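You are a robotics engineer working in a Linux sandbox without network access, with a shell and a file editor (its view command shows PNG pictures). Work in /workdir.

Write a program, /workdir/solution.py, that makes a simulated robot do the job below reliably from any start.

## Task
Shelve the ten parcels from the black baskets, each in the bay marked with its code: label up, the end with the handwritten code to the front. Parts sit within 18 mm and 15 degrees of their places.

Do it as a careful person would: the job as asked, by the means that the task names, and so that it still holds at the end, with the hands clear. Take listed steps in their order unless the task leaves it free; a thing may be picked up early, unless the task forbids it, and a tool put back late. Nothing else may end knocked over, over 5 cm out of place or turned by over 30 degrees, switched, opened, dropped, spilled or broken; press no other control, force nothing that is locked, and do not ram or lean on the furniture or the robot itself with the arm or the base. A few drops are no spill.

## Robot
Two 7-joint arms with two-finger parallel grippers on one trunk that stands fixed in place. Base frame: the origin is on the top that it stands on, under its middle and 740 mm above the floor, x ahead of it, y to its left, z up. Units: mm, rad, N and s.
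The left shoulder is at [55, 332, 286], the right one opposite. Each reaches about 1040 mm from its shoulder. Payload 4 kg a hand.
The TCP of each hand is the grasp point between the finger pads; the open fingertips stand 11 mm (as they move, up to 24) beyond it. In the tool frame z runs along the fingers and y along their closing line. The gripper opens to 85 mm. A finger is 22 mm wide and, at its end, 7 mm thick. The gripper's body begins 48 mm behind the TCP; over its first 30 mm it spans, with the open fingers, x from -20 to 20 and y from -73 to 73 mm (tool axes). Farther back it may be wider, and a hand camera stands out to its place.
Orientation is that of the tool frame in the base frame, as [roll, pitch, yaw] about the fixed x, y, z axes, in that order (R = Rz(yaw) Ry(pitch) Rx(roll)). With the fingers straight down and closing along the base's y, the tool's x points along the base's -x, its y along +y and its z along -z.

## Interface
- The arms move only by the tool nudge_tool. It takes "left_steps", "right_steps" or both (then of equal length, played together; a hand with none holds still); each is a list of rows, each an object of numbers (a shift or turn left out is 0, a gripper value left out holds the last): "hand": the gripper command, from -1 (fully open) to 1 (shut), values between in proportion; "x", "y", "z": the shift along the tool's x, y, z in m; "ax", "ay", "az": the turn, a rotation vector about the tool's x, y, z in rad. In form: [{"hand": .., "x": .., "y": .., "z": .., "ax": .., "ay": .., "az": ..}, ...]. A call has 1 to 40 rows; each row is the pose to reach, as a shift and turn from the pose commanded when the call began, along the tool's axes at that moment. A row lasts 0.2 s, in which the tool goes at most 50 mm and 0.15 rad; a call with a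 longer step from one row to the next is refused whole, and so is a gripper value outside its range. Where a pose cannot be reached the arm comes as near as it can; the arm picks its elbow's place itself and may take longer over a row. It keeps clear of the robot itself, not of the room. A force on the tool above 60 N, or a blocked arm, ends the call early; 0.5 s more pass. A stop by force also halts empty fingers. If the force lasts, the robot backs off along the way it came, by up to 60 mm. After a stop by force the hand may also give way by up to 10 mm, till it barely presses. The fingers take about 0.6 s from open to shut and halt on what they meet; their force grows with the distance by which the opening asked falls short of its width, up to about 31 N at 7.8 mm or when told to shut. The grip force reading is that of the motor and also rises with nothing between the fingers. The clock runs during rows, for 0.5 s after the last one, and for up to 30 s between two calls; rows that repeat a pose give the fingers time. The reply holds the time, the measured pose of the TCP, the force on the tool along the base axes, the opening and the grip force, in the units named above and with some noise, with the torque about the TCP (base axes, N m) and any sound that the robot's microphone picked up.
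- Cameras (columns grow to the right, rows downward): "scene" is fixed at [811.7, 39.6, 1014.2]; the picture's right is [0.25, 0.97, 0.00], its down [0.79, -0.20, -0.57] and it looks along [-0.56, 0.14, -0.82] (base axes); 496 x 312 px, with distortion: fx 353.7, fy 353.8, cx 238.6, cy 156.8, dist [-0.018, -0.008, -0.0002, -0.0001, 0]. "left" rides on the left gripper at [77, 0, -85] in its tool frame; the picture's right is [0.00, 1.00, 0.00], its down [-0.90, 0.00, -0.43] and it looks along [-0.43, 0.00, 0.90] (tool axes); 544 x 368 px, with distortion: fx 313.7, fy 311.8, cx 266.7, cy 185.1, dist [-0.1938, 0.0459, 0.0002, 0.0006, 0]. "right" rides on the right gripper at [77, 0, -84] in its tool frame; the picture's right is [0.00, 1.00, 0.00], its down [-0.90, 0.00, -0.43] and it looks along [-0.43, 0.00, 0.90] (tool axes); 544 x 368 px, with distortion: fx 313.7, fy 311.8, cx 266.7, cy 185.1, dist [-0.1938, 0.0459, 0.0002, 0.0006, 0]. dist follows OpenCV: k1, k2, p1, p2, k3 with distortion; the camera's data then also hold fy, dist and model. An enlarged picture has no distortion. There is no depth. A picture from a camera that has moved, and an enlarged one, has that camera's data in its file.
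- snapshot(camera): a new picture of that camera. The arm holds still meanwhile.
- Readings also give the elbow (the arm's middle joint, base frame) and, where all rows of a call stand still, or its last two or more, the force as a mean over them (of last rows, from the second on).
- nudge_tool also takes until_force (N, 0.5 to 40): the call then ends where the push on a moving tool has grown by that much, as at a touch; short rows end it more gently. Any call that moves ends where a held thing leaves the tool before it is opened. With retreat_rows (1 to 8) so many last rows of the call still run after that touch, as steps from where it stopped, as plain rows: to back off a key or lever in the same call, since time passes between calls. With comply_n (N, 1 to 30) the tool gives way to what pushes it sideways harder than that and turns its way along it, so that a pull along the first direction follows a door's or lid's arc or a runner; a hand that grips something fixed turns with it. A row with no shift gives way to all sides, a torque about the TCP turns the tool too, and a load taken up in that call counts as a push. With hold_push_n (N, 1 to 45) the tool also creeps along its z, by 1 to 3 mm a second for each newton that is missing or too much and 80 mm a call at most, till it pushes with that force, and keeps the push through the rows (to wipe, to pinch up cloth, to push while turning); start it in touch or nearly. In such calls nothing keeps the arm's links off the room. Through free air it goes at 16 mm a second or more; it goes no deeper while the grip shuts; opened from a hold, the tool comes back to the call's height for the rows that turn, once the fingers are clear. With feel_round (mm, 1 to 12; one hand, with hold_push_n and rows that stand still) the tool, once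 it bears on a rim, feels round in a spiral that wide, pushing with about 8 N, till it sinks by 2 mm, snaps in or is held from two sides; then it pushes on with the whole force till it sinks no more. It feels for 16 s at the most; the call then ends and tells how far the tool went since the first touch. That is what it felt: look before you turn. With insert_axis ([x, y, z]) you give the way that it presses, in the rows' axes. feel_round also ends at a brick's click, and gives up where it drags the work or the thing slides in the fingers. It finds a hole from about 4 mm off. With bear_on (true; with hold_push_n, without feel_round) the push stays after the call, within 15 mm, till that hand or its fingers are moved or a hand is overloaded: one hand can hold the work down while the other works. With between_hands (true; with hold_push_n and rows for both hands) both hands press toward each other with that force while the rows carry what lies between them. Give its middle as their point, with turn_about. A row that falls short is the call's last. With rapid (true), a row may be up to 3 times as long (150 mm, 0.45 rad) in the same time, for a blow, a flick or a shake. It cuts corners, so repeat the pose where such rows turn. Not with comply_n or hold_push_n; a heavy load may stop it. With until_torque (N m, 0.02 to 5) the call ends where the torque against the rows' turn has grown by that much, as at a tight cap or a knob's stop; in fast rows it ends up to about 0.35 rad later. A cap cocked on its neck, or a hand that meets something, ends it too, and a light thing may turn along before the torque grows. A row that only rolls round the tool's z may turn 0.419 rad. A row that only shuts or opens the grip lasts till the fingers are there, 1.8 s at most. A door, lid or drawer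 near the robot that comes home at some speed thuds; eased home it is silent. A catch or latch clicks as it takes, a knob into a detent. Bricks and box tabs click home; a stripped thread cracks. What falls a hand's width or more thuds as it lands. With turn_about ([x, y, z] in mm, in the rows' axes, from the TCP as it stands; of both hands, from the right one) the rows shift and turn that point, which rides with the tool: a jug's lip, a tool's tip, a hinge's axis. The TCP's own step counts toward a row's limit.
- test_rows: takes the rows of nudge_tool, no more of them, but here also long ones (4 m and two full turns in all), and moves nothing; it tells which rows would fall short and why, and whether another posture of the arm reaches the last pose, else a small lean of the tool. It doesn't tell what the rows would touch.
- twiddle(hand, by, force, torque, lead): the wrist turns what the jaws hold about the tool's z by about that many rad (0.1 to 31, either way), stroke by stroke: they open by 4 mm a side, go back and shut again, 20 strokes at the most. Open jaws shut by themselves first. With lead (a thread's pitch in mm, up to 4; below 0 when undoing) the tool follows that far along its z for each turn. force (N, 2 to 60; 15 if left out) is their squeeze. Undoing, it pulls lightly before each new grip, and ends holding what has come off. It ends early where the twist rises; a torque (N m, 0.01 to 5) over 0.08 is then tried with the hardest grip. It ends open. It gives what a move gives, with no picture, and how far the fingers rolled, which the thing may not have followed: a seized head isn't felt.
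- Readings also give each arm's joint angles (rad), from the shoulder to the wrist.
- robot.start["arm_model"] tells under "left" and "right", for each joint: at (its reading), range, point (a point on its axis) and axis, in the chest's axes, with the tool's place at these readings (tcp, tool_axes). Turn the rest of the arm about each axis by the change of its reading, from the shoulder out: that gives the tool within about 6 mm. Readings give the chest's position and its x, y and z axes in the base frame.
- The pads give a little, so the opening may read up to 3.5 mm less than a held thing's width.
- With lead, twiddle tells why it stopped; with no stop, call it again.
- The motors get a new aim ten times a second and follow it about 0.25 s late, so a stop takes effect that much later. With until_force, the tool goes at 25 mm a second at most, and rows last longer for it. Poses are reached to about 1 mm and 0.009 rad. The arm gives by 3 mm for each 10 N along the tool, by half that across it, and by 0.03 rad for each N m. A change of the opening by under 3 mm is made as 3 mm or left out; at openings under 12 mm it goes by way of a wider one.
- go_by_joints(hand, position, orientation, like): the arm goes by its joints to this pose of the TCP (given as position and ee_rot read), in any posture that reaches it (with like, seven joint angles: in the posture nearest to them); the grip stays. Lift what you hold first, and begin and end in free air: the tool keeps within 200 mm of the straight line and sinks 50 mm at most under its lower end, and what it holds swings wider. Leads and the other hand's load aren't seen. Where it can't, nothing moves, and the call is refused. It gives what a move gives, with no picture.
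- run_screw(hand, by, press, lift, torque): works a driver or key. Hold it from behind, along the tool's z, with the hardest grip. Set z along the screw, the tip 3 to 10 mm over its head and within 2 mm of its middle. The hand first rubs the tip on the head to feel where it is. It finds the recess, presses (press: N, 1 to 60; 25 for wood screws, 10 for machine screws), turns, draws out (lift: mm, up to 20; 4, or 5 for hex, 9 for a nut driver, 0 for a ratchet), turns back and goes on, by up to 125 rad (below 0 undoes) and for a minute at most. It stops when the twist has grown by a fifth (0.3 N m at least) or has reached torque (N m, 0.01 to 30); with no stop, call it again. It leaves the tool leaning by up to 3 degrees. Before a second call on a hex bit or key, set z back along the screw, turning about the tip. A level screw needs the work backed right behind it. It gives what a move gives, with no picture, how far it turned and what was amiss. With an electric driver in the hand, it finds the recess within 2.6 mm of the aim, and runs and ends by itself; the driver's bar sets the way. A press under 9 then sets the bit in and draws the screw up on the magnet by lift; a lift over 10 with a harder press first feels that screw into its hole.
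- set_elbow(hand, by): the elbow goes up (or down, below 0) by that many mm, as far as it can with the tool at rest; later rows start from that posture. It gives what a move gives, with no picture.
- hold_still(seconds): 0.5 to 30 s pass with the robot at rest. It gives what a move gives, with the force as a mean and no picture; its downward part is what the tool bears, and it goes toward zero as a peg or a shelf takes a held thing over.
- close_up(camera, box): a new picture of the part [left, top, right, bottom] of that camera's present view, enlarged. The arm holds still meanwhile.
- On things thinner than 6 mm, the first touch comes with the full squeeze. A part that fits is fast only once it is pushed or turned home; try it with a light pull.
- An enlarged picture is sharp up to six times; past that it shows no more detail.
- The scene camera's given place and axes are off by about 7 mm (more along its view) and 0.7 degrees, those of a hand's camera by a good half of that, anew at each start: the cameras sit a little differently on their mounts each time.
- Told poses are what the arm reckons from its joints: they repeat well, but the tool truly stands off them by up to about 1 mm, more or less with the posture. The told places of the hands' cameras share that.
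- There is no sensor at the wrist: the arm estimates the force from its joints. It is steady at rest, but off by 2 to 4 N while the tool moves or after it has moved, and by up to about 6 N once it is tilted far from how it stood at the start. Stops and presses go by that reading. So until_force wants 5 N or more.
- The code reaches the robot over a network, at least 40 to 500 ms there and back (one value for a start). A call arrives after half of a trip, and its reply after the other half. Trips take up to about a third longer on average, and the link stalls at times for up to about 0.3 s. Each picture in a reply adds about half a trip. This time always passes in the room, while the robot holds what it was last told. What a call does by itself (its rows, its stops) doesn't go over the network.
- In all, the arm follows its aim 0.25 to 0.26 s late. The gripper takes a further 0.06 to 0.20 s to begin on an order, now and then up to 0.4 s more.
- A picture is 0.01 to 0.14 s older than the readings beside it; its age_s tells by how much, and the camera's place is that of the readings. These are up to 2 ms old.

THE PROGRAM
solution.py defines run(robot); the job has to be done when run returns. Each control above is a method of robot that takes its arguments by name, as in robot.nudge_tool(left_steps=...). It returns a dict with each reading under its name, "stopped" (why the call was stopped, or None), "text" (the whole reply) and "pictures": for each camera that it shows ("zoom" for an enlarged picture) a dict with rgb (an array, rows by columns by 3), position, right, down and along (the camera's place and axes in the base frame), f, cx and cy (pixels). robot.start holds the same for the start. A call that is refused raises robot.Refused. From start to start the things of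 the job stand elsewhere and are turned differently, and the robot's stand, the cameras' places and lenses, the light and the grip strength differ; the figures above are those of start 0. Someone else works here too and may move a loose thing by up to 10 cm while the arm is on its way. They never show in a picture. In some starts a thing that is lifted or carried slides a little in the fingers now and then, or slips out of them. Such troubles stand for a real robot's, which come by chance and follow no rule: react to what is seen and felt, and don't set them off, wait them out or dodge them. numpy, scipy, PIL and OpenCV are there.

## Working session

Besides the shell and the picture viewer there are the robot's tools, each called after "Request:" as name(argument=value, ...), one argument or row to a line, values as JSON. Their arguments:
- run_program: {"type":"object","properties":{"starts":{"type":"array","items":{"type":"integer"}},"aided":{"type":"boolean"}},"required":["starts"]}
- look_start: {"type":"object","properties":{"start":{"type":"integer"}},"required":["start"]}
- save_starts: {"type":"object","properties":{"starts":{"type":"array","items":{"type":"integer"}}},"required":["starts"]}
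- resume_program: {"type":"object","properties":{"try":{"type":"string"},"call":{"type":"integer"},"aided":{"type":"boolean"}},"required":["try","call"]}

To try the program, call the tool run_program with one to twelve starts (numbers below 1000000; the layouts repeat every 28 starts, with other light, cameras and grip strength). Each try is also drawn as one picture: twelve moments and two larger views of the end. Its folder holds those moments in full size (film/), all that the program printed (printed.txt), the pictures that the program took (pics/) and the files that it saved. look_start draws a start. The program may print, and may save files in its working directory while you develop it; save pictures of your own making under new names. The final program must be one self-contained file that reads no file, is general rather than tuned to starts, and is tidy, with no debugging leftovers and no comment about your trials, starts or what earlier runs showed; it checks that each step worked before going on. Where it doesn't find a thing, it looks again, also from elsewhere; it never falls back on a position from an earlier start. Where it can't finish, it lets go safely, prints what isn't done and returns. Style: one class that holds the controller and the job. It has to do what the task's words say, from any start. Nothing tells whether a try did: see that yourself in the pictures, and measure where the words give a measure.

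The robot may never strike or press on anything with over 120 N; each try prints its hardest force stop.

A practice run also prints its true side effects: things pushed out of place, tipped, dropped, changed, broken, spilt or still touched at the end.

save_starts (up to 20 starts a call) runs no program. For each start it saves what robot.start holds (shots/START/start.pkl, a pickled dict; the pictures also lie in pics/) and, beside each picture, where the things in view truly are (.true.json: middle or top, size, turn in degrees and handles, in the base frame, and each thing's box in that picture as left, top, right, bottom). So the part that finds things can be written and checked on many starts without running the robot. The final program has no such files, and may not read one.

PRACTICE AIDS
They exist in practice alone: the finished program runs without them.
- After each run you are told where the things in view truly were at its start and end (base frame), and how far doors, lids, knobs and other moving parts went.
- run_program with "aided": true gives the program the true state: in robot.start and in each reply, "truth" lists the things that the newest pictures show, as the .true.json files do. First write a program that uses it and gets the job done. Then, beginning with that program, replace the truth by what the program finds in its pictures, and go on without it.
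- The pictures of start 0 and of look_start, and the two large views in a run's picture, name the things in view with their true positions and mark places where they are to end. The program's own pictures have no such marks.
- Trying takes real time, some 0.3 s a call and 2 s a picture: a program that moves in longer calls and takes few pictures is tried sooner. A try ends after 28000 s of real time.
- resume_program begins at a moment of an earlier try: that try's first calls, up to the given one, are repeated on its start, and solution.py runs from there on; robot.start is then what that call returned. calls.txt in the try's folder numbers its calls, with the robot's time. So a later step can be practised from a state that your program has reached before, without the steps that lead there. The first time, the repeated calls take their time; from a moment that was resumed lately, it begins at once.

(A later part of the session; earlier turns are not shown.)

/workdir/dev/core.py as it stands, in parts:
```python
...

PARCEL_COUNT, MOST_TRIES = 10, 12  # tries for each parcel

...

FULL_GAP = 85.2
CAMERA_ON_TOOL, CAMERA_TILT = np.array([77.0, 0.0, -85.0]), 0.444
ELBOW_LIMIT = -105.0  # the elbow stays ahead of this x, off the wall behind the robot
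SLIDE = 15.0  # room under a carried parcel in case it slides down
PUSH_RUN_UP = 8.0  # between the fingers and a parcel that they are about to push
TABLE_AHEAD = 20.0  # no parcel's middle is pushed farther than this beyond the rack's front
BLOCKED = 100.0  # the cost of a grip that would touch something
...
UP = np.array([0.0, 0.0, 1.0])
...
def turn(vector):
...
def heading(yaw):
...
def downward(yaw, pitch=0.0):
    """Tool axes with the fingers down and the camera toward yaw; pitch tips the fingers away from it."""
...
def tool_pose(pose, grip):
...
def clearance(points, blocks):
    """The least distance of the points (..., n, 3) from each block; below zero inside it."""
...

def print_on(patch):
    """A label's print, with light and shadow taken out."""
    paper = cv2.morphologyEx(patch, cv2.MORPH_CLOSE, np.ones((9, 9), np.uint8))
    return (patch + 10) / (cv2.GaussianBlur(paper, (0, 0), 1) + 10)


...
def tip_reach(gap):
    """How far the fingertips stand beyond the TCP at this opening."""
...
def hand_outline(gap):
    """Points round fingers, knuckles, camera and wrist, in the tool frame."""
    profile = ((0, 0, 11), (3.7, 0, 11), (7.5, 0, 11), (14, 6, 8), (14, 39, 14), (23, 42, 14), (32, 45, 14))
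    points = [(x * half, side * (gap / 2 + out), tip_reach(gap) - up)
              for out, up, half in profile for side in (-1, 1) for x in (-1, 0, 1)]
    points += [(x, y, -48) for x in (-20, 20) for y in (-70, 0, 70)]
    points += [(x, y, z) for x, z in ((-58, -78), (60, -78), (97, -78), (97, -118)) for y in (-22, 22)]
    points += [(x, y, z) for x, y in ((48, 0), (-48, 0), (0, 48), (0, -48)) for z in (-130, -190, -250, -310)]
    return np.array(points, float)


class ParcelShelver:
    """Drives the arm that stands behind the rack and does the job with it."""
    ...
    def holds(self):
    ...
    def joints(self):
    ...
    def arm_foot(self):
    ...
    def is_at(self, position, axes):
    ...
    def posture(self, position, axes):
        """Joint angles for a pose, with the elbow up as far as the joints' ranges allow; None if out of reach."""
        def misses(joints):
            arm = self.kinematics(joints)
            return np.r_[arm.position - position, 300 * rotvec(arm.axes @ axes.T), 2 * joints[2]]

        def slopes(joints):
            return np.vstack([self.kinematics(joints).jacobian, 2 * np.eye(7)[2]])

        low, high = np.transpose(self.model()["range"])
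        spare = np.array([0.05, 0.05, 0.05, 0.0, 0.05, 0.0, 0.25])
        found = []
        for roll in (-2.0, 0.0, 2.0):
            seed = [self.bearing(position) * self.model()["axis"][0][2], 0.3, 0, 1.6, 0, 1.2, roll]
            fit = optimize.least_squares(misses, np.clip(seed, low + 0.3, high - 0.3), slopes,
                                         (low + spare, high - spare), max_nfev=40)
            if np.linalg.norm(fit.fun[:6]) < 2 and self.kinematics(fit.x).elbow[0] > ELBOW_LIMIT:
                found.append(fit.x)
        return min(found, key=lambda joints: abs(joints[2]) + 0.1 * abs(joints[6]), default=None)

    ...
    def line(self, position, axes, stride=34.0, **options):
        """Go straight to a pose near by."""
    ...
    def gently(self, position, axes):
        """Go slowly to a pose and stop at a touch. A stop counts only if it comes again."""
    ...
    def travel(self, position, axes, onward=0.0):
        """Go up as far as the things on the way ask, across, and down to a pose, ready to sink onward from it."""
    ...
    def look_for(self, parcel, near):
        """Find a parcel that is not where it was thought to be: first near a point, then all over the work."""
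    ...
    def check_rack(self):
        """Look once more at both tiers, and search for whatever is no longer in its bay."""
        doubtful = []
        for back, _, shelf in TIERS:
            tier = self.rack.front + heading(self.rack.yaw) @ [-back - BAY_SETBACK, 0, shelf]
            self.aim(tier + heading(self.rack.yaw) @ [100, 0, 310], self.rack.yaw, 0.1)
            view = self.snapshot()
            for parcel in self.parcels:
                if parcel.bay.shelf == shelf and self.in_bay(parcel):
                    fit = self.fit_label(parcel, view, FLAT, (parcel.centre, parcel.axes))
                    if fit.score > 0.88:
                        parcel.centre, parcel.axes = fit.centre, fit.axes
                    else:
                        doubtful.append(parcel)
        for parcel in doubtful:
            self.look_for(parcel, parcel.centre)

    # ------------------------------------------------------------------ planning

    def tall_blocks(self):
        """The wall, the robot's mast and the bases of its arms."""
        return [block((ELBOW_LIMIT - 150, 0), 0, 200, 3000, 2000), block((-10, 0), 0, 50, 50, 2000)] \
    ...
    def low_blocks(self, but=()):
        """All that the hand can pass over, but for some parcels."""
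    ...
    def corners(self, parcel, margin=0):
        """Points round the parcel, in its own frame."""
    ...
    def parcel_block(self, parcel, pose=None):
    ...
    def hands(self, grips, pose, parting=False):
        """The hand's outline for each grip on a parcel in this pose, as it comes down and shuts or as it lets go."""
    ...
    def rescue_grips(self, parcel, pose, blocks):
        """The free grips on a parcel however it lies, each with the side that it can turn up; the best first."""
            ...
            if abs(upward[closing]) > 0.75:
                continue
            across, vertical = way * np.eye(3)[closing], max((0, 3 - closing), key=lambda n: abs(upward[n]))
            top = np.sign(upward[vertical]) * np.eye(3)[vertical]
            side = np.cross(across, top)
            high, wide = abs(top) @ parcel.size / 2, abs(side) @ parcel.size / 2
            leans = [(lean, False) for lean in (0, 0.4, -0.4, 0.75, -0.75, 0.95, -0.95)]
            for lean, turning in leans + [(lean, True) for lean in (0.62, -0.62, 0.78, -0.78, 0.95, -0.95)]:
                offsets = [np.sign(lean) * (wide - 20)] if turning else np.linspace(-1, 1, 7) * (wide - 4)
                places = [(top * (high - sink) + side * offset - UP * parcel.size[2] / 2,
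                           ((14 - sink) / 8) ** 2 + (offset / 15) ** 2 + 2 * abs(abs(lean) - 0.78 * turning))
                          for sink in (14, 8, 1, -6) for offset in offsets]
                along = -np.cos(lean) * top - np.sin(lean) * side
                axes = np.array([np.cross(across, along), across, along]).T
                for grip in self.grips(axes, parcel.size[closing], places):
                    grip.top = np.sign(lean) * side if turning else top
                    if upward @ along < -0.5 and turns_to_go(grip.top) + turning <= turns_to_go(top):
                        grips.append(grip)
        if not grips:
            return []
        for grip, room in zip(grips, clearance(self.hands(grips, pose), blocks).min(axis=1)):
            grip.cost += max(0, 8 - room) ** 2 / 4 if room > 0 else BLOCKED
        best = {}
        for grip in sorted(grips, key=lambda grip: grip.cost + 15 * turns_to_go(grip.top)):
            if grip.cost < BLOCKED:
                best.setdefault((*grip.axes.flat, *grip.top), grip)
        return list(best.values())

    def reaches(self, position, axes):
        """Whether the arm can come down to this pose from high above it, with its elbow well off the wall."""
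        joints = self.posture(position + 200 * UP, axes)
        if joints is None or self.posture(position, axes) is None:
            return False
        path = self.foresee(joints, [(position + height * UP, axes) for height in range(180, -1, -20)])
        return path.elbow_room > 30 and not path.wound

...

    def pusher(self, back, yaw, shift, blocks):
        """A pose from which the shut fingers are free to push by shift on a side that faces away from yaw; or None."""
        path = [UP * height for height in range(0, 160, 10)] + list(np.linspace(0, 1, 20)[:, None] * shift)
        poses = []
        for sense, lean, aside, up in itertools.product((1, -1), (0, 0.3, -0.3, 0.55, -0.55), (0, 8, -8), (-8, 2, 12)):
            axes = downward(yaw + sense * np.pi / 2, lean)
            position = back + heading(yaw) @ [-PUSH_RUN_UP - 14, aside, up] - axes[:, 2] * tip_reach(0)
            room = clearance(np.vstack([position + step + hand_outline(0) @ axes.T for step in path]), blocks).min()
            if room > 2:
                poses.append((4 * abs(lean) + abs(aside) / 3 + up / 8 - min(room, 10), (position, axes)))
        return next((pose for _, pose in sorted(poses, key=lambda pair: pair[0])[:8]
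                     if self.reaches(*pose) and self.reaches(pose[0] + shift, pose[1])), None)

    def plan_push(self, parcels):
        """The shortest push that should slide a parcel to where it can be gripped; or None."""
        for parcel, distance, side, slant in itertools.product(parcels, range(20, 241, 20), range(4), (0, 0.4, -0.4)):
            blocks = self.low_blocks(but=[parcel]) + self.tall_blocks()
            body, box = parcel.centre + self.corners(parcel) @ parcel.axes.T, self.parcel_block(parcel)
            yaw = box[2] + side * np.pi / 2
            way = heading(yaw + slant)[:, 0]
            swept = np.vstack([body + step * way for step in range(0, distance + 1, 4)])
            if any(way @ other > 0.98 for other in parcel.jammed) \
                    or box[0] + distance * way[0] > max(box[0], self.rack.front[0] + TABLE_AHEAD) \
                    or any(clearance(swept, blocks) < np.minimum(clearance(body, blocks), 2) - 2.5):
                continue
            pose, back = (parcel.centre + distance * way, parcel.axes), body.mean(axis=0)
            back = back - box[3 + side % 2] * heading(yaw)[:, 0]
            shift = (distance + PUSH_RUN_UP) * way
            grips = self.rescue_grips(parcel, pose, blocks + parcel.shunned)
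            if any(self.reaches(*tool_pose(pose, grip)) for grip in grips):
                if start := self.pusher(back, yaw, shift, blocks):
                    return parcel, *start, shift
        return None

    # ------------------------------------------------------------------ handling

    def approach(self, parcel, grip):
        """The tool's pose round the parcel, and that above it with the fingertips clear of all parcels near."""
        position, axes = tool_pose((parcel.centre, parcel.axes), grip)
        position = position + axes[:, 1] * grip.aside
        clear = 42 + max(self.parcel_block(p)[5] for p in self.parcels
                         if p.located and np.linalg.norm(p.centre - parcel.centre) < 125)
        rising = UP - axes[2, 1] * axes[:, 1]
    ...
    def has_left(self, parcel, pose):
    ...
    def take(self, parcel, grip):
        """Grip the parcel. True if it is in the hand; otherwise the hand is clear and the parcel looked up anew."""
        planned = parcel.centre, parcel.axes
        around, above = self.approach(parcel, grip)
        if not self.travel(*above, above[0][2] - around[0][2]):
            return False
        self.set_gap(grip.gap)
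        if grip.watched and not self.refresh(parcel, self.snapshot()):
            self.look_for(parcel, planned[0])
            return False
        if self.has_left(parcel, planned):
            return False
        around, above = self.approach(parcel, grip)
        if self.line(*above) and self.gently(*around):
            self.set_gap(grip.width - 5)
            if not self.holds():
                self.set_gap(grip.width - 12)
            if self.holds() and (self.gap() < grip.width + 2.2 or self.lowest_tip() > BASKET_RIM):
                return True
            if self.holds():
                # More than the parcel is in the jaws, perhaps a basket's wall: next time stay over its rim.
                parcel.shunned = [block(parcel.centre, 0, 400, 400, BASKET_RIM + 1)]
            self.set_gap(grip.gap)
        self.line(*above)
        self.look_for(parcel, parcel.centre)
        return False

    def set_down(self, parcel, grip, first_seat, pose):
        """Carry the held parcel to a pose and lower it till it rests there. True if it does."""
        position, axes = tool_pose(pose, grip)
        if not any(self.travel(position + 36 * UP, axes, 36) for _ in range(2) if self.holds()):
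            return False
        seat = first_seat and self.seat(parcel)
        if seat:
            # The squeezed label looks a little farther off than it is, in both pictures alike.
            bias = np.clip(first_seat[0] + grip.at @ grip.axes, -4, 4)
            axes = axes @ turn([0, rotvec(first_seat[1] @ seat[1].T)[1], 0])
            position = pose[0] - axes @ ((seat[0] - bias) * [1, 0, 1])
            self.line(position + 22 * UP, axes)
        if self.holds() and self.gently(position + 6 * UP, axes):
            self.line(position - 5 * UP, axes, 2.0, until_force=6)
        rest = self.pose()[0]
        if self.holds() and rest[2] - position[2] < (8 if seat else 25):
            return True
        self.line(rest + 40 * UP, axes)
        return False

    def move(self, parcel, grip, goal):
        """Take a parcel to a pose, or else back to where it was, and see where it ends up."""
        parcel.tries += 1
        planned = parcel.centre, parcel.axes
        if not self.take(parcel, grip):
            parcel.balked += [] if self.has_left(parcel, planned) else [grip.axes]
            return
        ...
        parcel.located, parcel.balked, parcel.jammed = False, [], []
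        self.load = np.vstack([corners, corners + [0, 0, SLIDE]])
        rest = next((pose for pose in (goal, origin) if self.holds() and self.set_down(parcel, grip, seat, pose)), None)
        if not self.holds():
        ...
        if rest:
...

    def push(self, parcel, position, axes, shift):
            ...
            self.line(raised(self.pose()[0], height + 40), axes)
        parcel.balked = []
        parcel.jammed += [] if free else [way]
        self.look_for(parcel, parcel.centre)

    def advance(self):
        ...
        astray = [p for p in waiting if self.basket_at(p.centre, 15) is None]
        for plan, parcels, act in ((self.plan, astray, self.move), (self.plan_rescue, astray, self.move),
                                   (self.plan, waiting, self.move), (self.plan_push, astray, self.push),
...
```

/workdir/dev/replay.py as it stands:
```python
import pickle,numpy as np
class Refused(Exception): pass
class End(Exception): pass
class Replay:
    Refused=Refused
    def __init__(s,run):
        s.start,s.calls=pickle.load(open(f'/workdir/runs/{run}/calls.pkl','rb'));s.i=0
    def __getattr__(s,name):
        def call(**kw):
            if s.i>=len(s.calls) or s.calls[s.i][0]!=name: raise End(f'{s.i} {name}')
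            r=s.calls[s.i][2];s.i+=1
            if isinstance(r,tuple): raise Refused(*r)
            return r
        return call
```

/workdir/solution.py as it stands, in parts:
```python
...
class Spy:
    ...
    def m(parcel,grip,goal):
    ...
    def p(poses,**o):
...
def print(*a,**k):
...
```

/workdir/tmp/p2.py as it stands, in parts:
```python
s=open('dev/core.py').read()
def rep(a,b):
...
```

```bash
cd /workdir && python3 - <<'E'
s=open('dev/core.py').read()
def rep(a,b,n=1):
    global s
    assert s.count(a)==n,(a,s.count(a))
    s=s.replace(a,b)
rep("PARCEL_COUNT, MOST_TRIES = 10, 12","PARCEL_COUNT, MOST_TRIES = 10, 20")
rep("offsets = [np.sign(lean) * (wide - 20)] if turning","offsets = [np.sign(lean) * max(wide - 20, 30 - wide)] if turning")
rep("spare = np.array([0.05, 0.05, 0.05, 0.0, 0.05, 0.0, 0.25])","spare = np.array([0.05, 0.05, high[2] - 1.0, 0.0, 0.05, 0.0, 0.25])")
rep("return path.elbow_room > 30 and not path.wound","return path.elbow_room > 30 and abs(path.joints[2]) < 1.3 and not (path.cramped or path.wound)")
rep('''    def pusher(self, back, yaw, shift, blocks):
        """A pose from which the shut fingers are free to push by shift on a side that faces away from yaw; or None."""
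        path = [UP * height for height in range(0, 160, 10)] + list(np.linspace(0, 1, 20)[:, None] * shift)
        poses = []
''','''    def pusher(self, box, side, shift, blocks):
        """A pose behind a side of a parcel's box from which the shut fingers are free to push by shift; or None."""
        yaw, poses = box[2] + side * np.pi / 2, []
        back = np.array([box[0], box[1], box[5]]) - (box[3 + side % 2] + FINGER + PUSH_RUN_UP) * heading(yaw)[:, 0]
''')
rep('''        for sense, lean, aside, up in itertools.product((1, -1), (0, 0.3, -0.3, 0.55, -0.55), (0, 8, -8), (-8, 2, 12)):
            axes = downward(yaw + sense * np.pi / 2, lean)
            position = back + heading(yaw) @ [-PUSH_RUN_UP - 14, aside, up] - axes[:, 2] * tip_reach(0)
            room = clearance(np.vstack([position + step + hand_outline(0) @ axes.T for step in path]), blocks).min()
            if room > 2:
                poses.append((4 * abs(lean) + abs(aside) / 3 + up / 8 - min(room, 10), (position, axes)))
''','''        for sense, lean, aside, depth in itertools.product((1, -1), (0, .3, -.3, .55, -.55), (0, 8, -8), (34, 27, 20)):
            axes = downward(yaw + sense * np.pi / 2, lean)
            position = back + heading(yaw) @ [0, aside, -depth] - axes[:, 2] * tip_reach(0)
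            hand = position + hand_outline(0) @ axes.T
            room = min(clearance(sweep(hand, 150 * UP), blocks + [box]).min(), clearance(sweep(hand, shift), blocks).min())
            if room > 3:
                poses.append((4 * abs(lean) + abs(aside) / 3 - depth / 8 - min(room, 8), (position, axes)))
''')
a=s.index("        for parcel, distance, side, slant in itertools.product(parcels");b=s.index("    # ------------------------------------------------------------------ handling")
s=s[:a]+'''        for parcel, distance, side, slant in itertools.product(parcels, range(20, 241, 20), range(4), (0, 0.4, -0.4)):
            blocks, box = self.low_blocks(but=[parcel]) + self.tall_blocks(), self.parcel_block(parcel)
            way = heading(box[2] + side * np.pi / 2 + slant)[:, 0]
            body, goal = parcel.centre + self.corners(parcel) @ parcel.axes.T, box[:2] + distance * way[:2]
            if any(way @ other > 0.98 for other in parcel.jammed) \\
                    or goal[0] > max(box[0], self.rack.front[0] + TABLE_AHEAD) \\
                    or np.linalg.norm(goal - self.arm_foot()) < min(240, np.linalg.norm(box[:2] - self.arm_foot())) \\
                    or any(clearance(sweep(body, distance * way), blocks) < np.minimum(clearance(body, blocks), 2) - 2.5):
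                continue
            pose, shift = (parcel.centre + distance * way, parcel.axes), (PUSH_RUN_UP + distance) * way
            grips = self.rescue_grips(parcel, pose, blocks + parcel.shunned)
            if any(grip.room > 3 and self.reaches(*tool_pose(pose, grip)) for grip in grips):
                if start := self.pusher(box, side, shift, blocks):
                    return parcel, *start, shift
        return None

'''+s[b:]
rep('''        for grip, room in zip(grips, clearance(self.hands(grips, pose), blocks).min(axis=1)):
            grip.cost += max(0, 8 - room) ** 2 / 4 if room > 0 else BLOCKED
''','''        for grip, grip.room in zip(grips, clearance(self.hands(grips, pose), blocks).min(axis=1)):
            grip.cost += max(0, 8 - grip.room) ** 2 / 4 if grip.room > 0 else BLOCKED
''')
rep('''def print_on(patch):''','''def sweep(points, shift):
    """The points at every few mm of a straight shift."""
    return np.vstack([points + share * shift for share in np.linspace(0, 1, int(np.linalg.norm(shift) / 4) + 2)])


def print_on(patch):''')
rep("FULL_GAP = 85.2\n","FULL_GAP, FINGER = 85.2, 14.0  # the widest opening, and a finger's thickness behind its tip\n")
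rep("profile = ((0, 0, 11), (3.7, 0, 11), (7.5, 0, 11), (14, 6, 8), (14, 39, 14), (23, 42, 14), (32, 45, 14))",
    "profile = ((0, 0, 11), (3.7, 0, 11), (7.5, 0, 11), (FINGER, 6, 8), (FINGER, 39, 14), (23, 42, 14), (32, 45, 14))")
# take: a touch just short of the mark will do for an unwatched grip
rep('''        if self.line(*above) and self.gently(*around):
''','''        if self.line(*above) and (self.gently(*around) or not grip.watched and self.is_at(*around)):
''')
# set_down
rep('''        position, axes = tool_pose(pose, grip)
        if not any(self.travel(position + 36 * UP, axes, 36) for _ in range(2) if self.holds()):
''','''        (position, axes), hover = tool_pose(pose, grip), 36 if grip.watched else 65
        if not any(self.travel(position + hover * UP, axes, hover) for _ in range(2) if self.holds()):
''')
rep("if self.holds() and rest[2] - position[2] < (8 if seat else 25):","if self.holds() and rest[2] - position[2] < (8 if seat else 25 if grip.watched else 55):")
rep('''        self.load = np.vstack([corners, corners + [0, 0, SLIDE]])
''','''        swings = [0] if grip.watched else [-0.6, -0.3, 0, 0.3, 0.6]  # an off-centre grip lets the parcel swing
        self.load = np.vstack([corners] + [corners @ turn([0, swing, 0]) + [0, 0, SLIDE] for swing in swings])
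''')
rep('''        parcel.tries += 1
        way, height, free = shift / np.linalg.norm(shift), self.parcel_block(parcel)[5] + 70, False
''','''        parcel.tries += 1
        planned, free = (parcel.centre, parcel.axes), False
        way, height = shift / np.linalg.norm(shift), self.parcel_block(parcel)[5] + 70
''')
rep('''        parcel.balked = []
        parcel.jammed += [] if free else [way]
        self.look_for(parcel, parcel.centre)
''','''        self.look_for(parcel, parcel.centre)
        if self.has_left(parcel, planned):
            parcel.balked = []
        if not (free and self.has_left(parcel, planned)):
            parcel.jammed.append(way)
''')
rep('''        for plan, parcels, act in ((self.plan, astray, self.move), (self.plan_rescue, astray, self.move),''',
'''        fresh = [p for p in astray if len(p.balked) < 2 + 2 * len(p.jammed)]  # pushes and grips take turns
        for plan, parcels, act in ((self.plan, astray, self.move), (self.plan_rescue, fresh, self.move),''')
open('dev/core.py','w').write(s)
E
awk 'length>120{print FILENAME": "FNR": "length}' dev/core.py; OMP_NUM_THREADS=1 python3 tmp/pushtest.py
cat > tmp/insp.py <<'E'
# replay a run with its own solution.py and save the inputs of every inspect call
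import sys,pickle,os,importlib.util,warnings,copy;warnings.simplefilter('ignore');sys.path.insert(0,'/workdir/dev')
from replay import *
run=sys.argv[1];os.makedirs('/workdir/tmp/rp_'+run,exist_ok=True);os.chdir('/workdir/tmp/rp_'+run)
sp=importlib.util.spec_from_file_location('sol',f'/workdir/runs/{run}/solution.py');m=importlib.util.module_from_spec(sp);sp.loader.exec_module(m)
R=Replay(run);orig=m.ParcelShelver.inspect;out=[];most=int(sys.argv[2])
def ins(self,parcel,near):
    i=R.i;st=copy.deepcopy(dict(parcels=self.parcels,rack=self.rack,baskets=self.baskets,mount=self.mount,hand=self.hand,reading=self.reading))
    orig(self,parcel,near)
    out.append((st,parcel.name,near,i,R.i,(parcel.centre,parcel.axes)))
    if len(out)>=most: raise End('done')
m.ParcelShelver.inspect=ins
m.run(R);pickle.dump(out,open(f'/workdir/tmp/insp_{run}.pkl','wb'));os.remove('calls.pkl');print(len(out))
E
OMP_NUM_THREADS=1 timeout 500 python3 tmp/insp.py 025_start5 11 | tail -1
```

```text
dev/core.py: 1180: 123
dev/core.py: 1195: 122
24_13 7-1 x  -75 out  30 z 53 ch  53 rpy[36, 0, 0] L -> tip x-143 out30 z65 toolz[-0.0, -0.3, -0.96] shift[68.0, -0.0, -0.0] 7s
24_18 7-3 x -223 out  51 z 26 ch  87 rpy[0, 0, 2] R -> None 5s
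24_2 7-5 x  -58 out  21 z 29 ch  63 rpy[0, 0, 176] R -> tip x-127 out16 z26 toolz[0.04, 0.52, -0.85] shift[48.0, -4.0, 0.0] 11s
24_2 4-1 x -185 out  32 z 43 ch  65 rpy[-39, -8, -9] R -> None 3s
24_25 7-5 x  -71 out  23 z 52 ch  39 rpy[28, 0, -180] R -> tip x-140 out23 z57 toolz[-0.0, 0.3, -0.96] shift[48.0, 0.0, 0.0] 9s
24_25 7-3 x -249 out  32 z 54 ch  43 rpy[-28, -1, 0] R -> tip x-174 out32 z60 toolz[-0.0, 0.3, -0.96] shift[-128.0, -0.0, 0.0] 23s
24_5 4-2 x -156 out  30 z 30 ch  79 rpy[0, 0, 2] L -> tip x-233 out27 z28 toolz[0.02, -0.52, -0.85] shift[44.0, 20.0, 0.0] 12s
24_5 7-1 x  -49 out  29 z 20 ch  91 rpy[0, 0, 4] L -> tip x-116 out23 z28 toolz[0.02, -0.29, -0.96] shift[25.0, 13.0, 0.0] 3s
11
```

```bash
cd /workdir && ls && ls dev tmp | head -100 && wc -l dev/*.py && awk 'length>120{print FILENAME": "FNR}' dev/core.py
```

```text
dev
pics
runs
shots
solution.py
start0
tmp
dev:
base.py
cal.py
core.py
core_v1.py
core_v2.py
core_v3.py
core_v3b.py
core_v3c.py
dbg.py
e1.py
e2.py
e3.py
e4.py
e5.py
geo.py
replay.py
sab_drop.py
sab_gap.py
states.py
vis.py

tmp:
a.png
avg.npy
b.png
bk.py
elb.py
ev.py
fits.pkl
gaps.py
h.py
ik.py
insp.py
insp_025_start5.pkl
lay.py
lay2.py
m.png
m.py
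mont.py
p1.py
p2.py
pred.py
pred2.py
pushtest.py
rp_025_start5
s1.py
s2.py
s3.py
s4.py
s5.py
sb.py
sc.py
sl.py
st.py
state_020_start3.pkl
t.py
t2.py
tg.py
tr.py
v.py
wedge.py
   113 dev/base.py
    28 dev/cal.py
  1349 dev/core.py
   927 dev/core_v1.py
  1178 dev/core_v2.py
  1263 dev/core_v3.py
  1263 dev/core_v3b.py
  1273 dev/core_v3c.py
    60 dev/dbg.py
     7 dev/e1.py
    18 dev/e2.py
    26 dev/e3.py
    15 dev/e4.py
    25 dev/e5.py
    19 dev/geo.py
    14 dev/replay.py
    19 dev/sab_drop.py
    40 dev/sab_gap.py
    34 dev/states.py
   178 dev/vis.py
  7849 total
dev/core.py: 1180
dev/core.py: 1195
```

```bash
cd /workdir && sed -n 1,420p dev/core.py
```

```text
"""Shelve ten coded parcels from two baskets, each in the bay whose tag bears its code.

Units are mm and rad. A pose is a pair of a position and axes (as columns). A parcel's frame lies in
the middle of its label, with x toward the end that bears the handwritten code (the foot of the
label) and z out of the label. A grip is the tool's pose in that frame.
"""
import functools
import itertools
from types import SimpleNamespace

import cv2
import numpy as np
from scipy import ndimage, optimize
from scipy.spatial.transform import Rotation

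PARCEL_COUNT, MOST_TRIES = 10, 20  # tries for each parcel

# The rack, from the middle of its lower front edge: x to the front, z up from the table.
BAY_PITCH, BAY_DEPTH, BAY_SETBACK, BAYS_PER_TIER, DIVIDER_HEIGHT = 78.0, 126.0, 67.0, 5, 12.0
TIERS = ((0.0, 25.3, 40.0), (140.0, 120.5, 135.0))  # set back by, tag height, shelf height
TAG_AXES = np.array([[0.0, 0, 1], [0, 1, 0], [-1, 0, 0]])

BASKET_SIZE, BASKET_RIM, BASKET_WALL, BASKET_FLOOR = (356.0, 210.0), 34.0, 6.0, 4.0
USUAL_TOP = 58.0  # of a parcel in a basket

# The printed form of a label: from and to along it, from and to across it, brightness.
LABEL_LAYOUT = (
    (0, 1, 0, 1, 1.0), (.02, .09, .04, .40, .62), (.02, .09, .62, .95, .8), (.12, .26, .08, .9, .56),
    (.27, .35, .2, .8, .8), (.36, .55, .05, .62, .9), (.38, .54, .7, .95, .6), (.62, .85, .15, .42, .66),
    (.72, .77, .42, .62, .6), (.62, .85, .62, .88, .68), (.9, .95, .1, .7, .8))
LABEL_SHARE = 0.89  # of the parcel's width
TEXTURE_STEP = 0.8
FLAT, FREE, IN_GRIP = [0, 1, 5], [0, 1, 2, 3, 4, 5], [0, 1, 2, 4, 5]  # freedoms of a picture fit

FULL_GAP, FINGER = 85.2, 14.0  # the widest opening, and a finger's thickness behind its tip
CAMERA_ON_TOOL, CAMERA_TILT = np.array([77.0, 0.0, -85.0]), 0.444
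ELBOW_LIMIT = -105.0  # the elbow stays ahead of this x, off the wall behind the robot
SLIDE = 15.0  # room under a carried parcel in case it slides down
PUSH_RUN_UP = 8.0  # between the fingers and a parcel that they are about to push
TABLE_AHEAD = 20.0  # no parcel's middle is pushed farther than this beyond the rack's front
BLOCKED = 100.0  # the cost of a grip that would touch something
NO_LOAD = np.empty((0, 3))
UP = np.array([0.0, 0.0, 1.0])
FLIP = np.diag([1.0, -1.0, -1.0])  # the usual grip's axes: fingers down, camera over the parcel's front


def turn(vector):
    return Rotation.from_rotvec(vector).as_matrix()


def rotvec(axes):
    return Rotation.from_matrix(axes).as_rotvec()


def heading(yaw):
    return turn([0.0, 0.0, yaw])


def wrap(angle):
    return (angle + np.pi) % (2 * np.pi) - np.pi


def yaw_of(axes):
    return np.arctan2(axes[1, 0], axes[0, 0])


def downward(yaw, pitch=0.0):
    """Tool axes with the fingers down and the camera toward yaw; pitch tips the fingers away from it."""
    return heading(yaw) @ FLIP @ turn([0.0, -pitch, 0.0])


def raised(position, height):
    return np.array([position[0], position[1], max(position[2], height)])


def grid(centre, axes, size, step):
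    """Points of a plane patch, with rows along its x axis and columns along its y axis."""
    a, b = [(np.arange(n) - (n - 1) / 2) * step for n in np.round(np.divide(size, step)).astype(int)]
    return centre + a[:, None, None] * axes[:, 0] + b[None, :, None] * axes[:, 1]


def cast(eye, points, height):
    """Where points show on a level plane, seen from eye."""
    return eye + (points - eye) * (eye[2] - height) / np.maximum(eye[2] - points[..., 2:], 1.0)


def levelled(axes):
    """The axes of a box, turned so that it rests on its lowest face."""
    top = axes[:, np.argmax(abs(axes[2]))]
    return turn(np.cross(top * np.sign(top[2]), UP) / np.sinc(np.arccos(min(abs(top[2]), 1)) / np.pi)) @ axes


def turns_to_go(top):
    """How many quarter turns in the hand bring the label up when this side of a parcel is on top."""
    return 0 if top[2] > 0.5 else 1 if abs(top[0]) > 0.5 else 2


def tool_pose(pose, grip):
    return pose[0] + pose[1] @ grip.at, pose[1] @ grip.axes


def block(centre, yaw, length, width, top):
    """An upright obstacle that reaches down to the table."""
    return np.array([centre[0], centre[1], yaw, length / 2, width / 2, top])


def clearance(points, blocks):
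    """The least distance of the points (..., n, 3) from each block; below zero inside it."""
    x, y, yaw, half_length, half_width, top = np.reshape(blocks, (-1, 6)).T
    dx, dy = points[..., 0, None] - x, points[..., 1, None] - y
    along = abs(dx * np.cos(yaw) + dy * np.sin(yaw)) - half_length
    across = abs(dy * np.cos(yaw) - dx * np.sin(yaw)) - half_width
    return np.maximum(np.maximum(along, across), points[..., 2, None] - top).min(axis=-2)


def sweep(points, shift):
    """The points at every few mm of a straight shift."""
    return np.vstack([points + share * shift for share in np.linspace(0, 1, int(np.linalg.norm(shift) / 4) + 2)])


def print_on(patch):
    """A label's print, with light and shadow taken out."""
    paper = cv2.morphologyEx(patch, cv2.MORPH_CLOSE, np.ones((9, 9), np.uint8))
    return (patch + 10) / (cv2.GaussianBlur(paper, (0, 0), 1) + 10)


def best_match(image, pattern):
    """How well the pattern matches at best, and how many pixels off the image's middle."""
    score = cv2.matchTemplate(image, pattern, cv2.TM_CCOEFF_NORMED)
    return score.max(), np.unravel_index(score.argmax(), score.shape) - (np.array(score.shape) - 1) / 2


def tip_reach(gap):
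    """How far the fingertips stand beyond the TCP at this opening."""
    return np.sqrt(57.5 ** 2 - (gap / 2 - 5.6) ** 2) - 33.0


def hand_outline(gap):
    """Points round fingers, knuckles, camera and wrist, in the tool frame."""
    profile = ((0, 0, 11), (3.7, 0, 11), (7.5, 0, 11), (FINGER, 6, 8), (FINGER, 39, 14), (23, 42, 14), (32, 45, 14))
    points = [(x * half, side * (gap / 2 + out), tip_reach(gap) - up)
              for out, up, half in profile for side in (-1, 1) for x in (-1, 0, 1)]
    points += [(x, y, -48) for x in (-20, 20) for y in (-70, 0, 70)]
    points += [(x, y, z) for x, z in ((-58, -78), (60, -78), (97, -78), (97, -118)) for y in (-22, 22)]
    points += [(x, y, z) for x, y in ((48, 0), (-48, 0), (0, 48), (0, -48)) for z in (-130, -190, -250, -310)]
    return np.array(points, float)


class ParcelShelver:
    """Drives the arm that stands behind the rack and does the job with it."""

    def __init__(self, robot):
        self.robot = robot
        self.reading = robot.start
        self.hand = None
        self.mount = np.zeros(6)  # how the hand camera sits off its told place: shift, turn
        self.rack = None
        self.bays = []
        self.baskets = []
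        self.parcels = []
        self.load = NO_LOAD  # outline of the held parcel in the tool frame

    # ------------------------------------------------------------------ the arm

    def pose(self):
        axes = Rotation.from_euler("xyz", self.reading[self.hand + "_ee_rot"]).as_matrix()
        return np.array(self.reading[self.hand + "_position"], float), axes

    def gap(self):
        return self.reading[self.hand + "_finger_gap"]

    def holds(self):
        return self.reading[self.hand + "_finger_force"] > 5

    def lowest_tip(self):
        position, axes = self.pose()
        return position[2] + (hand_outline(self.gap()) @ axes[2]).min()

    def joints(self):
        return np.array(self.reading[self.hand + "_joint angles"], float)

    def model(self):
        return self.robot.start["arm_model"][self.hand]

    def arm_foot(self):
        return np.array(self.model()["point"][0][:2])

    def bearing(self, point):
        return np.arctan2(*(point[:2] - self.arm_foot())[::-1])

    def is_at(self, position, axes):
        here, here_axes = self.pose()
        return np.linalg.norm(here - position) < 7 and np.linalg.norm(rotvec(here_axes.T @ axes)) < 0.04

    def kinematics(self, joints):
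        """The tool's pose, the elbow's place and the tool's Jacobian at these joint angles."""
        model = self.model()
        axes, shift, hinges = np.eye(3), np.array(self.robot.start["chest position"], float), []
        for angle, at, point, axis in zip(joints, model["at"], model["point"], model["axis"]):
            hinges.append((axes @ point + shift, axes @ axis))
            step = turn(np.multiply(axis, angle - at))
            shift, axes = shift + axes @ (point - step @ point), axes @ step
        position, (points, directions) = axes @ model["tcp"] + shift, np.swapaxes(hinges, 0, 1)
        return SimpleNamespace(position=position, axes=axes @ np.transpose(model["tool_axes"]), elbow=points[3],
                               jacobian=np.c_[np.cross(directions, position - points), 300 * directions].T)

    def posture(self, position, axes):
        """Joint angles for a pose, with the elbow up as far as the joints' ranges allow; None if out of reach."""
        def misses(joints):
            arm = self.kinematics(joints)
            return np.r_[arm.position - position, 300 * rotvec(arm.axes @ axes.T), 2 * joints[2]]

        def slopes(joints):
            return np.vstack([self.kinematics(joints).jacobian, 2 * np.eye(7)[2]])

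        low, high = np.transpose(self.model()["range"])
        spare = np.array([0.05, 0.05, high[2] - 1.0, 0.0, 0.05, 0.0, 0.25])
        found = []
        for roll in (-2.0, 0.0, 2.0):
            seed = [self.bearing(position) * self.model()["axis"][0][2], 0.3, 0, 1.6, 0, 1.2, roll]
            fit = optimize.least_squares(misses, np.clip(seed, low + 0.3, high - 0.3), slopes,
                                         (low + spare, high - spare), max_nfev=40)
            if np.linalg.norm(fit.fun[:6]) < 2 and self.kinematics(fit.x).elbow[0] > ELBOW_LIMIT:
                found.append(fit.x)
        return min(found, key=lambda joints: abs(joints[2]) + 0.1 * abs(joints[6]), default=None)

    def foresee(self, joints, poses):
        """How the arm follows a path from a posture, moving its joints as little as their ranges allow."""
        (low, high), rear, cramped, wound = np.transpose(self.model()["range"]), np.inf, False, False
        allowed = min(ELBOW_LIMIT, self.kinematics(joints).elbow[0] - 5)
        for (position, axes), share in itertools.product(poses, (1 / 3, 1 / 2, 1)):
            arm = self.kinematics(joints)
            miss = share * np.r_[position - arm.position, 300 * rotvec(axes @ arm.axes.T)]
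            wanted = joints + np.linalg.pinv(arm.jacobian) @ miss
            free = (low < wanted) & (wanted < high)
            joints = np.clip(joints + np.linalg.pinv(arm.jacobian * free) @ miss, low, high)
            rear, cramped = min(rear, arm.elbow[0]), cramped or not free.all()
            wound = wound or not low[6] + 0.2 < joints[6] < high[6] - 0.2
        return SimpleNamespace(joints=joints, elbow_room=rear - allowed, cramped=cramped, wound=wound)

    def follows_well(self, poses, twist):
        """Whether the arm follows a path from here with its elbow up and forward and no joint at its limit."""
        path = self.foresee(self.joints(), poses)
        return path.elbow_room > 0 and not (path.cramped or path.wound) and abs(path.joints[2]) < twist

    # ------------------------------------------------------------------ motion

    def command(self, name, **arguments):
        """Give the robot an order. True if it was neither refused nor stopped."""
        try:
            self.reading = getattr(self.robot, name)(**arguments)
        except self.robot.Refused:
            return False
        return not self.reading["stopped"]

    def play(self, poses, **options):
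        """Run through the poses, one a row. True if nothing stopped the arm."""
        while poses:
            here, here_axes = self.pose()
            rows = []
            for position, axes in poses[:40]:
                swing = rotvec(here_axes.T @ axes)
                if rows and np.linalg.norm(swing) > 2.8:
                    break
                values = [*(here_axes.T @ (position - here) / 1000), *swing]
                rows.append(dict(zip(("x", "y", "z", "ax", "ay", "az"), map(float, values))))
            poses = poses[len(rows):]
            if not self.command("nudge_tool", **{self.hand + "_steps": rows}, **options):
                return False
        return True

    def set_gap(self, gap):
        self.command("nudge_tool", **{self.hand + "_steps": [{"hand": float(np.clip(1 - 2 * gap / FULL_GAP, -1, 1))}]})

    def unwound(self, position, axes, near):
        """A pose as (position, yaw, lean), with the yaw counted within half a turn of near."""
        yaw = near + wrap(2 * np.arctan2(*Rotation.from_matrix(axes @ FLIP).as_quat()[2:]) - near)
        return position, yaw, rotvec(downward(yaw).T @ axes)

    def leg(self, start, end, stride=34.0):
        """Eased poses from one (position, yaw, lean) to the next."""
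        (p0, yaw0, lean0), (p1, yaw1, lean1) = start, end
        swing = abs(yaw1 - yaw0) + np.linalg.norm(lean1 - lean0)
        count = int(max(np.linalg.norm(p1 - p0) / stride, swing / 0.115)) + 2
        share = np.cumsum(np.minimum(1, np.minimum(np.arange(count) + 1, count - np.arange(count)) / 2))
        return [(p0 + (p1 - p0) * t, downward(yaw0 + (yaw1 - yaw0) * t) @ turn(lean0 + (lean1 - lean0) * t))
                for t in share / share[-1]]

    def straight(self, position, axes, stride=34.0):
        start = self.unwound(*self.pose(), 0.0)
        return self.leg(start, self.unwound(position, axes, start[1]), stride)

    def line(self, position, axes, stride=34.0, **options):
        """Go straight to a pose near by."""
        return self.play(self.straight(position, axes, stride), **options)

    def rise(self, height):
        """Go straight up; where that would swing the elbow back, put the elbow up on the way."""
        here, axes = self.pose()
        if not self.follows_well(self.straight(raised(here, height), axes), 2.0):
            if not self.line(raised(here, min(height, here[2] + 70)), axes):
                return False
            self.command("set_elbow", hand=self.hand, by=100)
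        return self.line(raised(here, height), axes)

    def gently(self, position, axes):
        """Go slowly to a pose and stop at a touch. A stop counts only if it comes again."""
        loaded = self.holds()
        if self.foresee(self.joints(), self.straight(position, axes, 10.0)).elbow_room < -10:
            return False
        return any(self.line(position, axes, 5.0, until_force=8) for _ in range(2) if self.holds() == loaded)

    def crossing(self, start, end):
        """The level part of a journey; it swings wide of the arm's own foot."""
        foot = self.arm_foot()
        least = min(200.0, *[np.linalg.norm(p[0][:2] - foot) for p in (start, end)])
        for stride in (34.0, 24.0, 14.0):
            poses = self.leg(start, end, stride)
            for position, _ in poses:
                out = position[:2] - foot
                position[:2] = foot + out * max(1, least / np.linalg.norm(out))
            if np.linalg.norm(np.diff([p for p, _ in poses], axis=0), axis=1).max() < 46:
                break
        return poses

    def travel(self, position, axes, onward=0.0):
        """Go up as far as the things on the way ask, across, and down to a pose, ready to sink onward from it."""
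        here, here_axes = self.pose()
        sense = -np.sign(np.dot(self.model()["axis"][6], self.model()["tool_axes"][2]))
        start = self.unwound(here, here_axes, self.bearing(here) + sense * self.joints()[6])
        end = self.unwound(position, axes, self.bearing(position))
        outline, blocks = np.vstack([hand_outline(self.gap()), self.load]), self.low_blocks()
        ceiling = max(b[5] for b in blocks) + 55 - min((outline @ a[2]).min() for a in (here_axes, axes))
        for height in np.arange(min(here[2], position[2], ceiling), ceiling + 10, 10):
            first, last = [(raised(p[0], height), *p[1:]) for p in (start, end)]
            across = self.crossing(first, last)
            if clearance(np.vstack([p + outline @ a.T for p, a in across]), blocks).min() > 14:
                break
        poses = (self.leg(start, first) if height > here[2] + 1 else []) + across
        poses += self.leg(last, end) if height > position[2] + 1 else []
        sinking = [(position - depth * UP, axes) for depth in np.arange(onward, 0, -15)[::-1]]
        if self.follows_well(poses + sinking, 1.6 if len(self.load) else 0.7):
            return self.play(poses) and self.is_at(position, axes)
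        return self.swing(position, axes, ceiling)

    def swing(self, position, axes, height):
        """Reach a pose by the joints, from a height that clears everything; this puts the elbow up again."""
        here = self.pose()[0]
        if here[2] < height - 2 and not self.rise(height):
            return False
        if not self.by_joints(raised(position, height), axes):
            for bearing in (self.bearing(here) / 2, self.bearing(position) / 2):
                if not self.reading["stopped"]:
                    self.by_joints(np.r_[self.arm_foot() + 400 * heading(bearing)[:2, 0], height], downward(bearing))
            if self.reading["stopped"] or not self.by_joints(raised(position, height), axes):
                return False
        return (height < position[2] + 2 or self.line(position, axes)) and self.is_at(position, axes)

    def by_joints(self, position, axes):
        joints = self.posture(position, axes)
        return joints is not None and self.command(
            "go_by_joints", hand=self.hand, position=position.tolist(), like=joints.tolist(),
            orientation=Rotation.from_matrix(axes).as_euler("xyz").tolist())

    def park(self):
        """Take the hand out to its own side, high over everything."""
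        spot = np.r_[self.arm_foot() + [160, np.sign(self.arm_foot()[1]) * 330], 380]
        return self.travel(spot, downward(0.5 * self.bearing(spot)))

    def aim(self, place, yaw, pitch):
        """Bring the hand camera to a place, or as near to it as can be, still looking at the same spot."""
        outward, blocks = heading(self.bearing(place))[:, 0], self.low_blocks() + self.tall_blocks()
        spot = (place[2] - USUAL_TOP) * np.array([np.tan(pitch + CAMERA_TILT), 0, 1])
        detours = itertools.product((0, 25, -25, 50, -50, 100, -100, 150), (0, 40, 80, 120))
        for out, up in sorted(detours, key=np.linalg.norm):
            detour = out * outward + up * UP
            axes = downward(yaw, np.arctan2(*(spot + detour @ heading(yaw))[::2]) - CAMERA_TILT)
            position = place + detour - axes @ CAMERA_ON_TOOL
            if clearance(position + hand_outline(self.gap()) @ axes.T, blocks).min() > 20 \
                    and self.posture(position, axes) is not None:
                return self.travel(position, axes)
        return False

    # ------------------------------------------------------------------ pictures

    def as_view(self, picture):
        rgb = picture["rgb"].astype(np.float32)
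        return SimpleNamespace(
            rgb=rgb, paper=rgb.min(axis=2), red=rgb[..., 0].copy(),
            place=np.array(picture["position"], float),
            axes=np.array([picture["right"], picture["down"], picture["along"]], float).T,
            focus=np.array([picture["f"], picture.get("fy", picture["f"])]),
            middle=np.array([picture["cx"], picture["cy"]]), dist=picture.get("dist", np.zeros(5)))

    def snapshot(self):
        return self.as_view(self.robot.snapshot(camera=self.hand)["pictures"][self.hand])

    def close_up(self, view, point, half_width):
        """An enlarged picture of what lies round a point of the present view."""
        height, width = view.paper.shape
        half = half_width * view.focus[0] / np.linalg.norm(point - view.place) * np.array([1, height / width])
        half = np.minimum(half, [width / 2, height / 2])
        middle = np.clip(self.project(view, point[None])[0], half, [width, height] - half)
        box = [int(v) for v in (*(middle - half), *(middle + half))]
        return self.as_view(self.robot.close_up(camera=self.hand, box=box)["pictures"]["zoom"])

    def camera(self, view):
        return view.place + view.axes @ self.mount[:3], view.axes @ turn(self.mount[3:])

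    def direction(self, view, points):
        """Where points lie in the camera's ideal picture plane."""
        place, axes = self.camera(view)
        local = (points - place) @ axes
        return local[..., :2] / np.maximum(local[..., 2:], 1e-3)

    def project(self, view, points):
        x, y = np.moveaxis(self.direction(view, points), -1, 0)
        k1, k2, p1, p2, k3 = view.dist
        r = np.minimum(x * x + y * y, 2.5)
        gain = 1 + r * (k1 + r * (k2 + r * k3))
```

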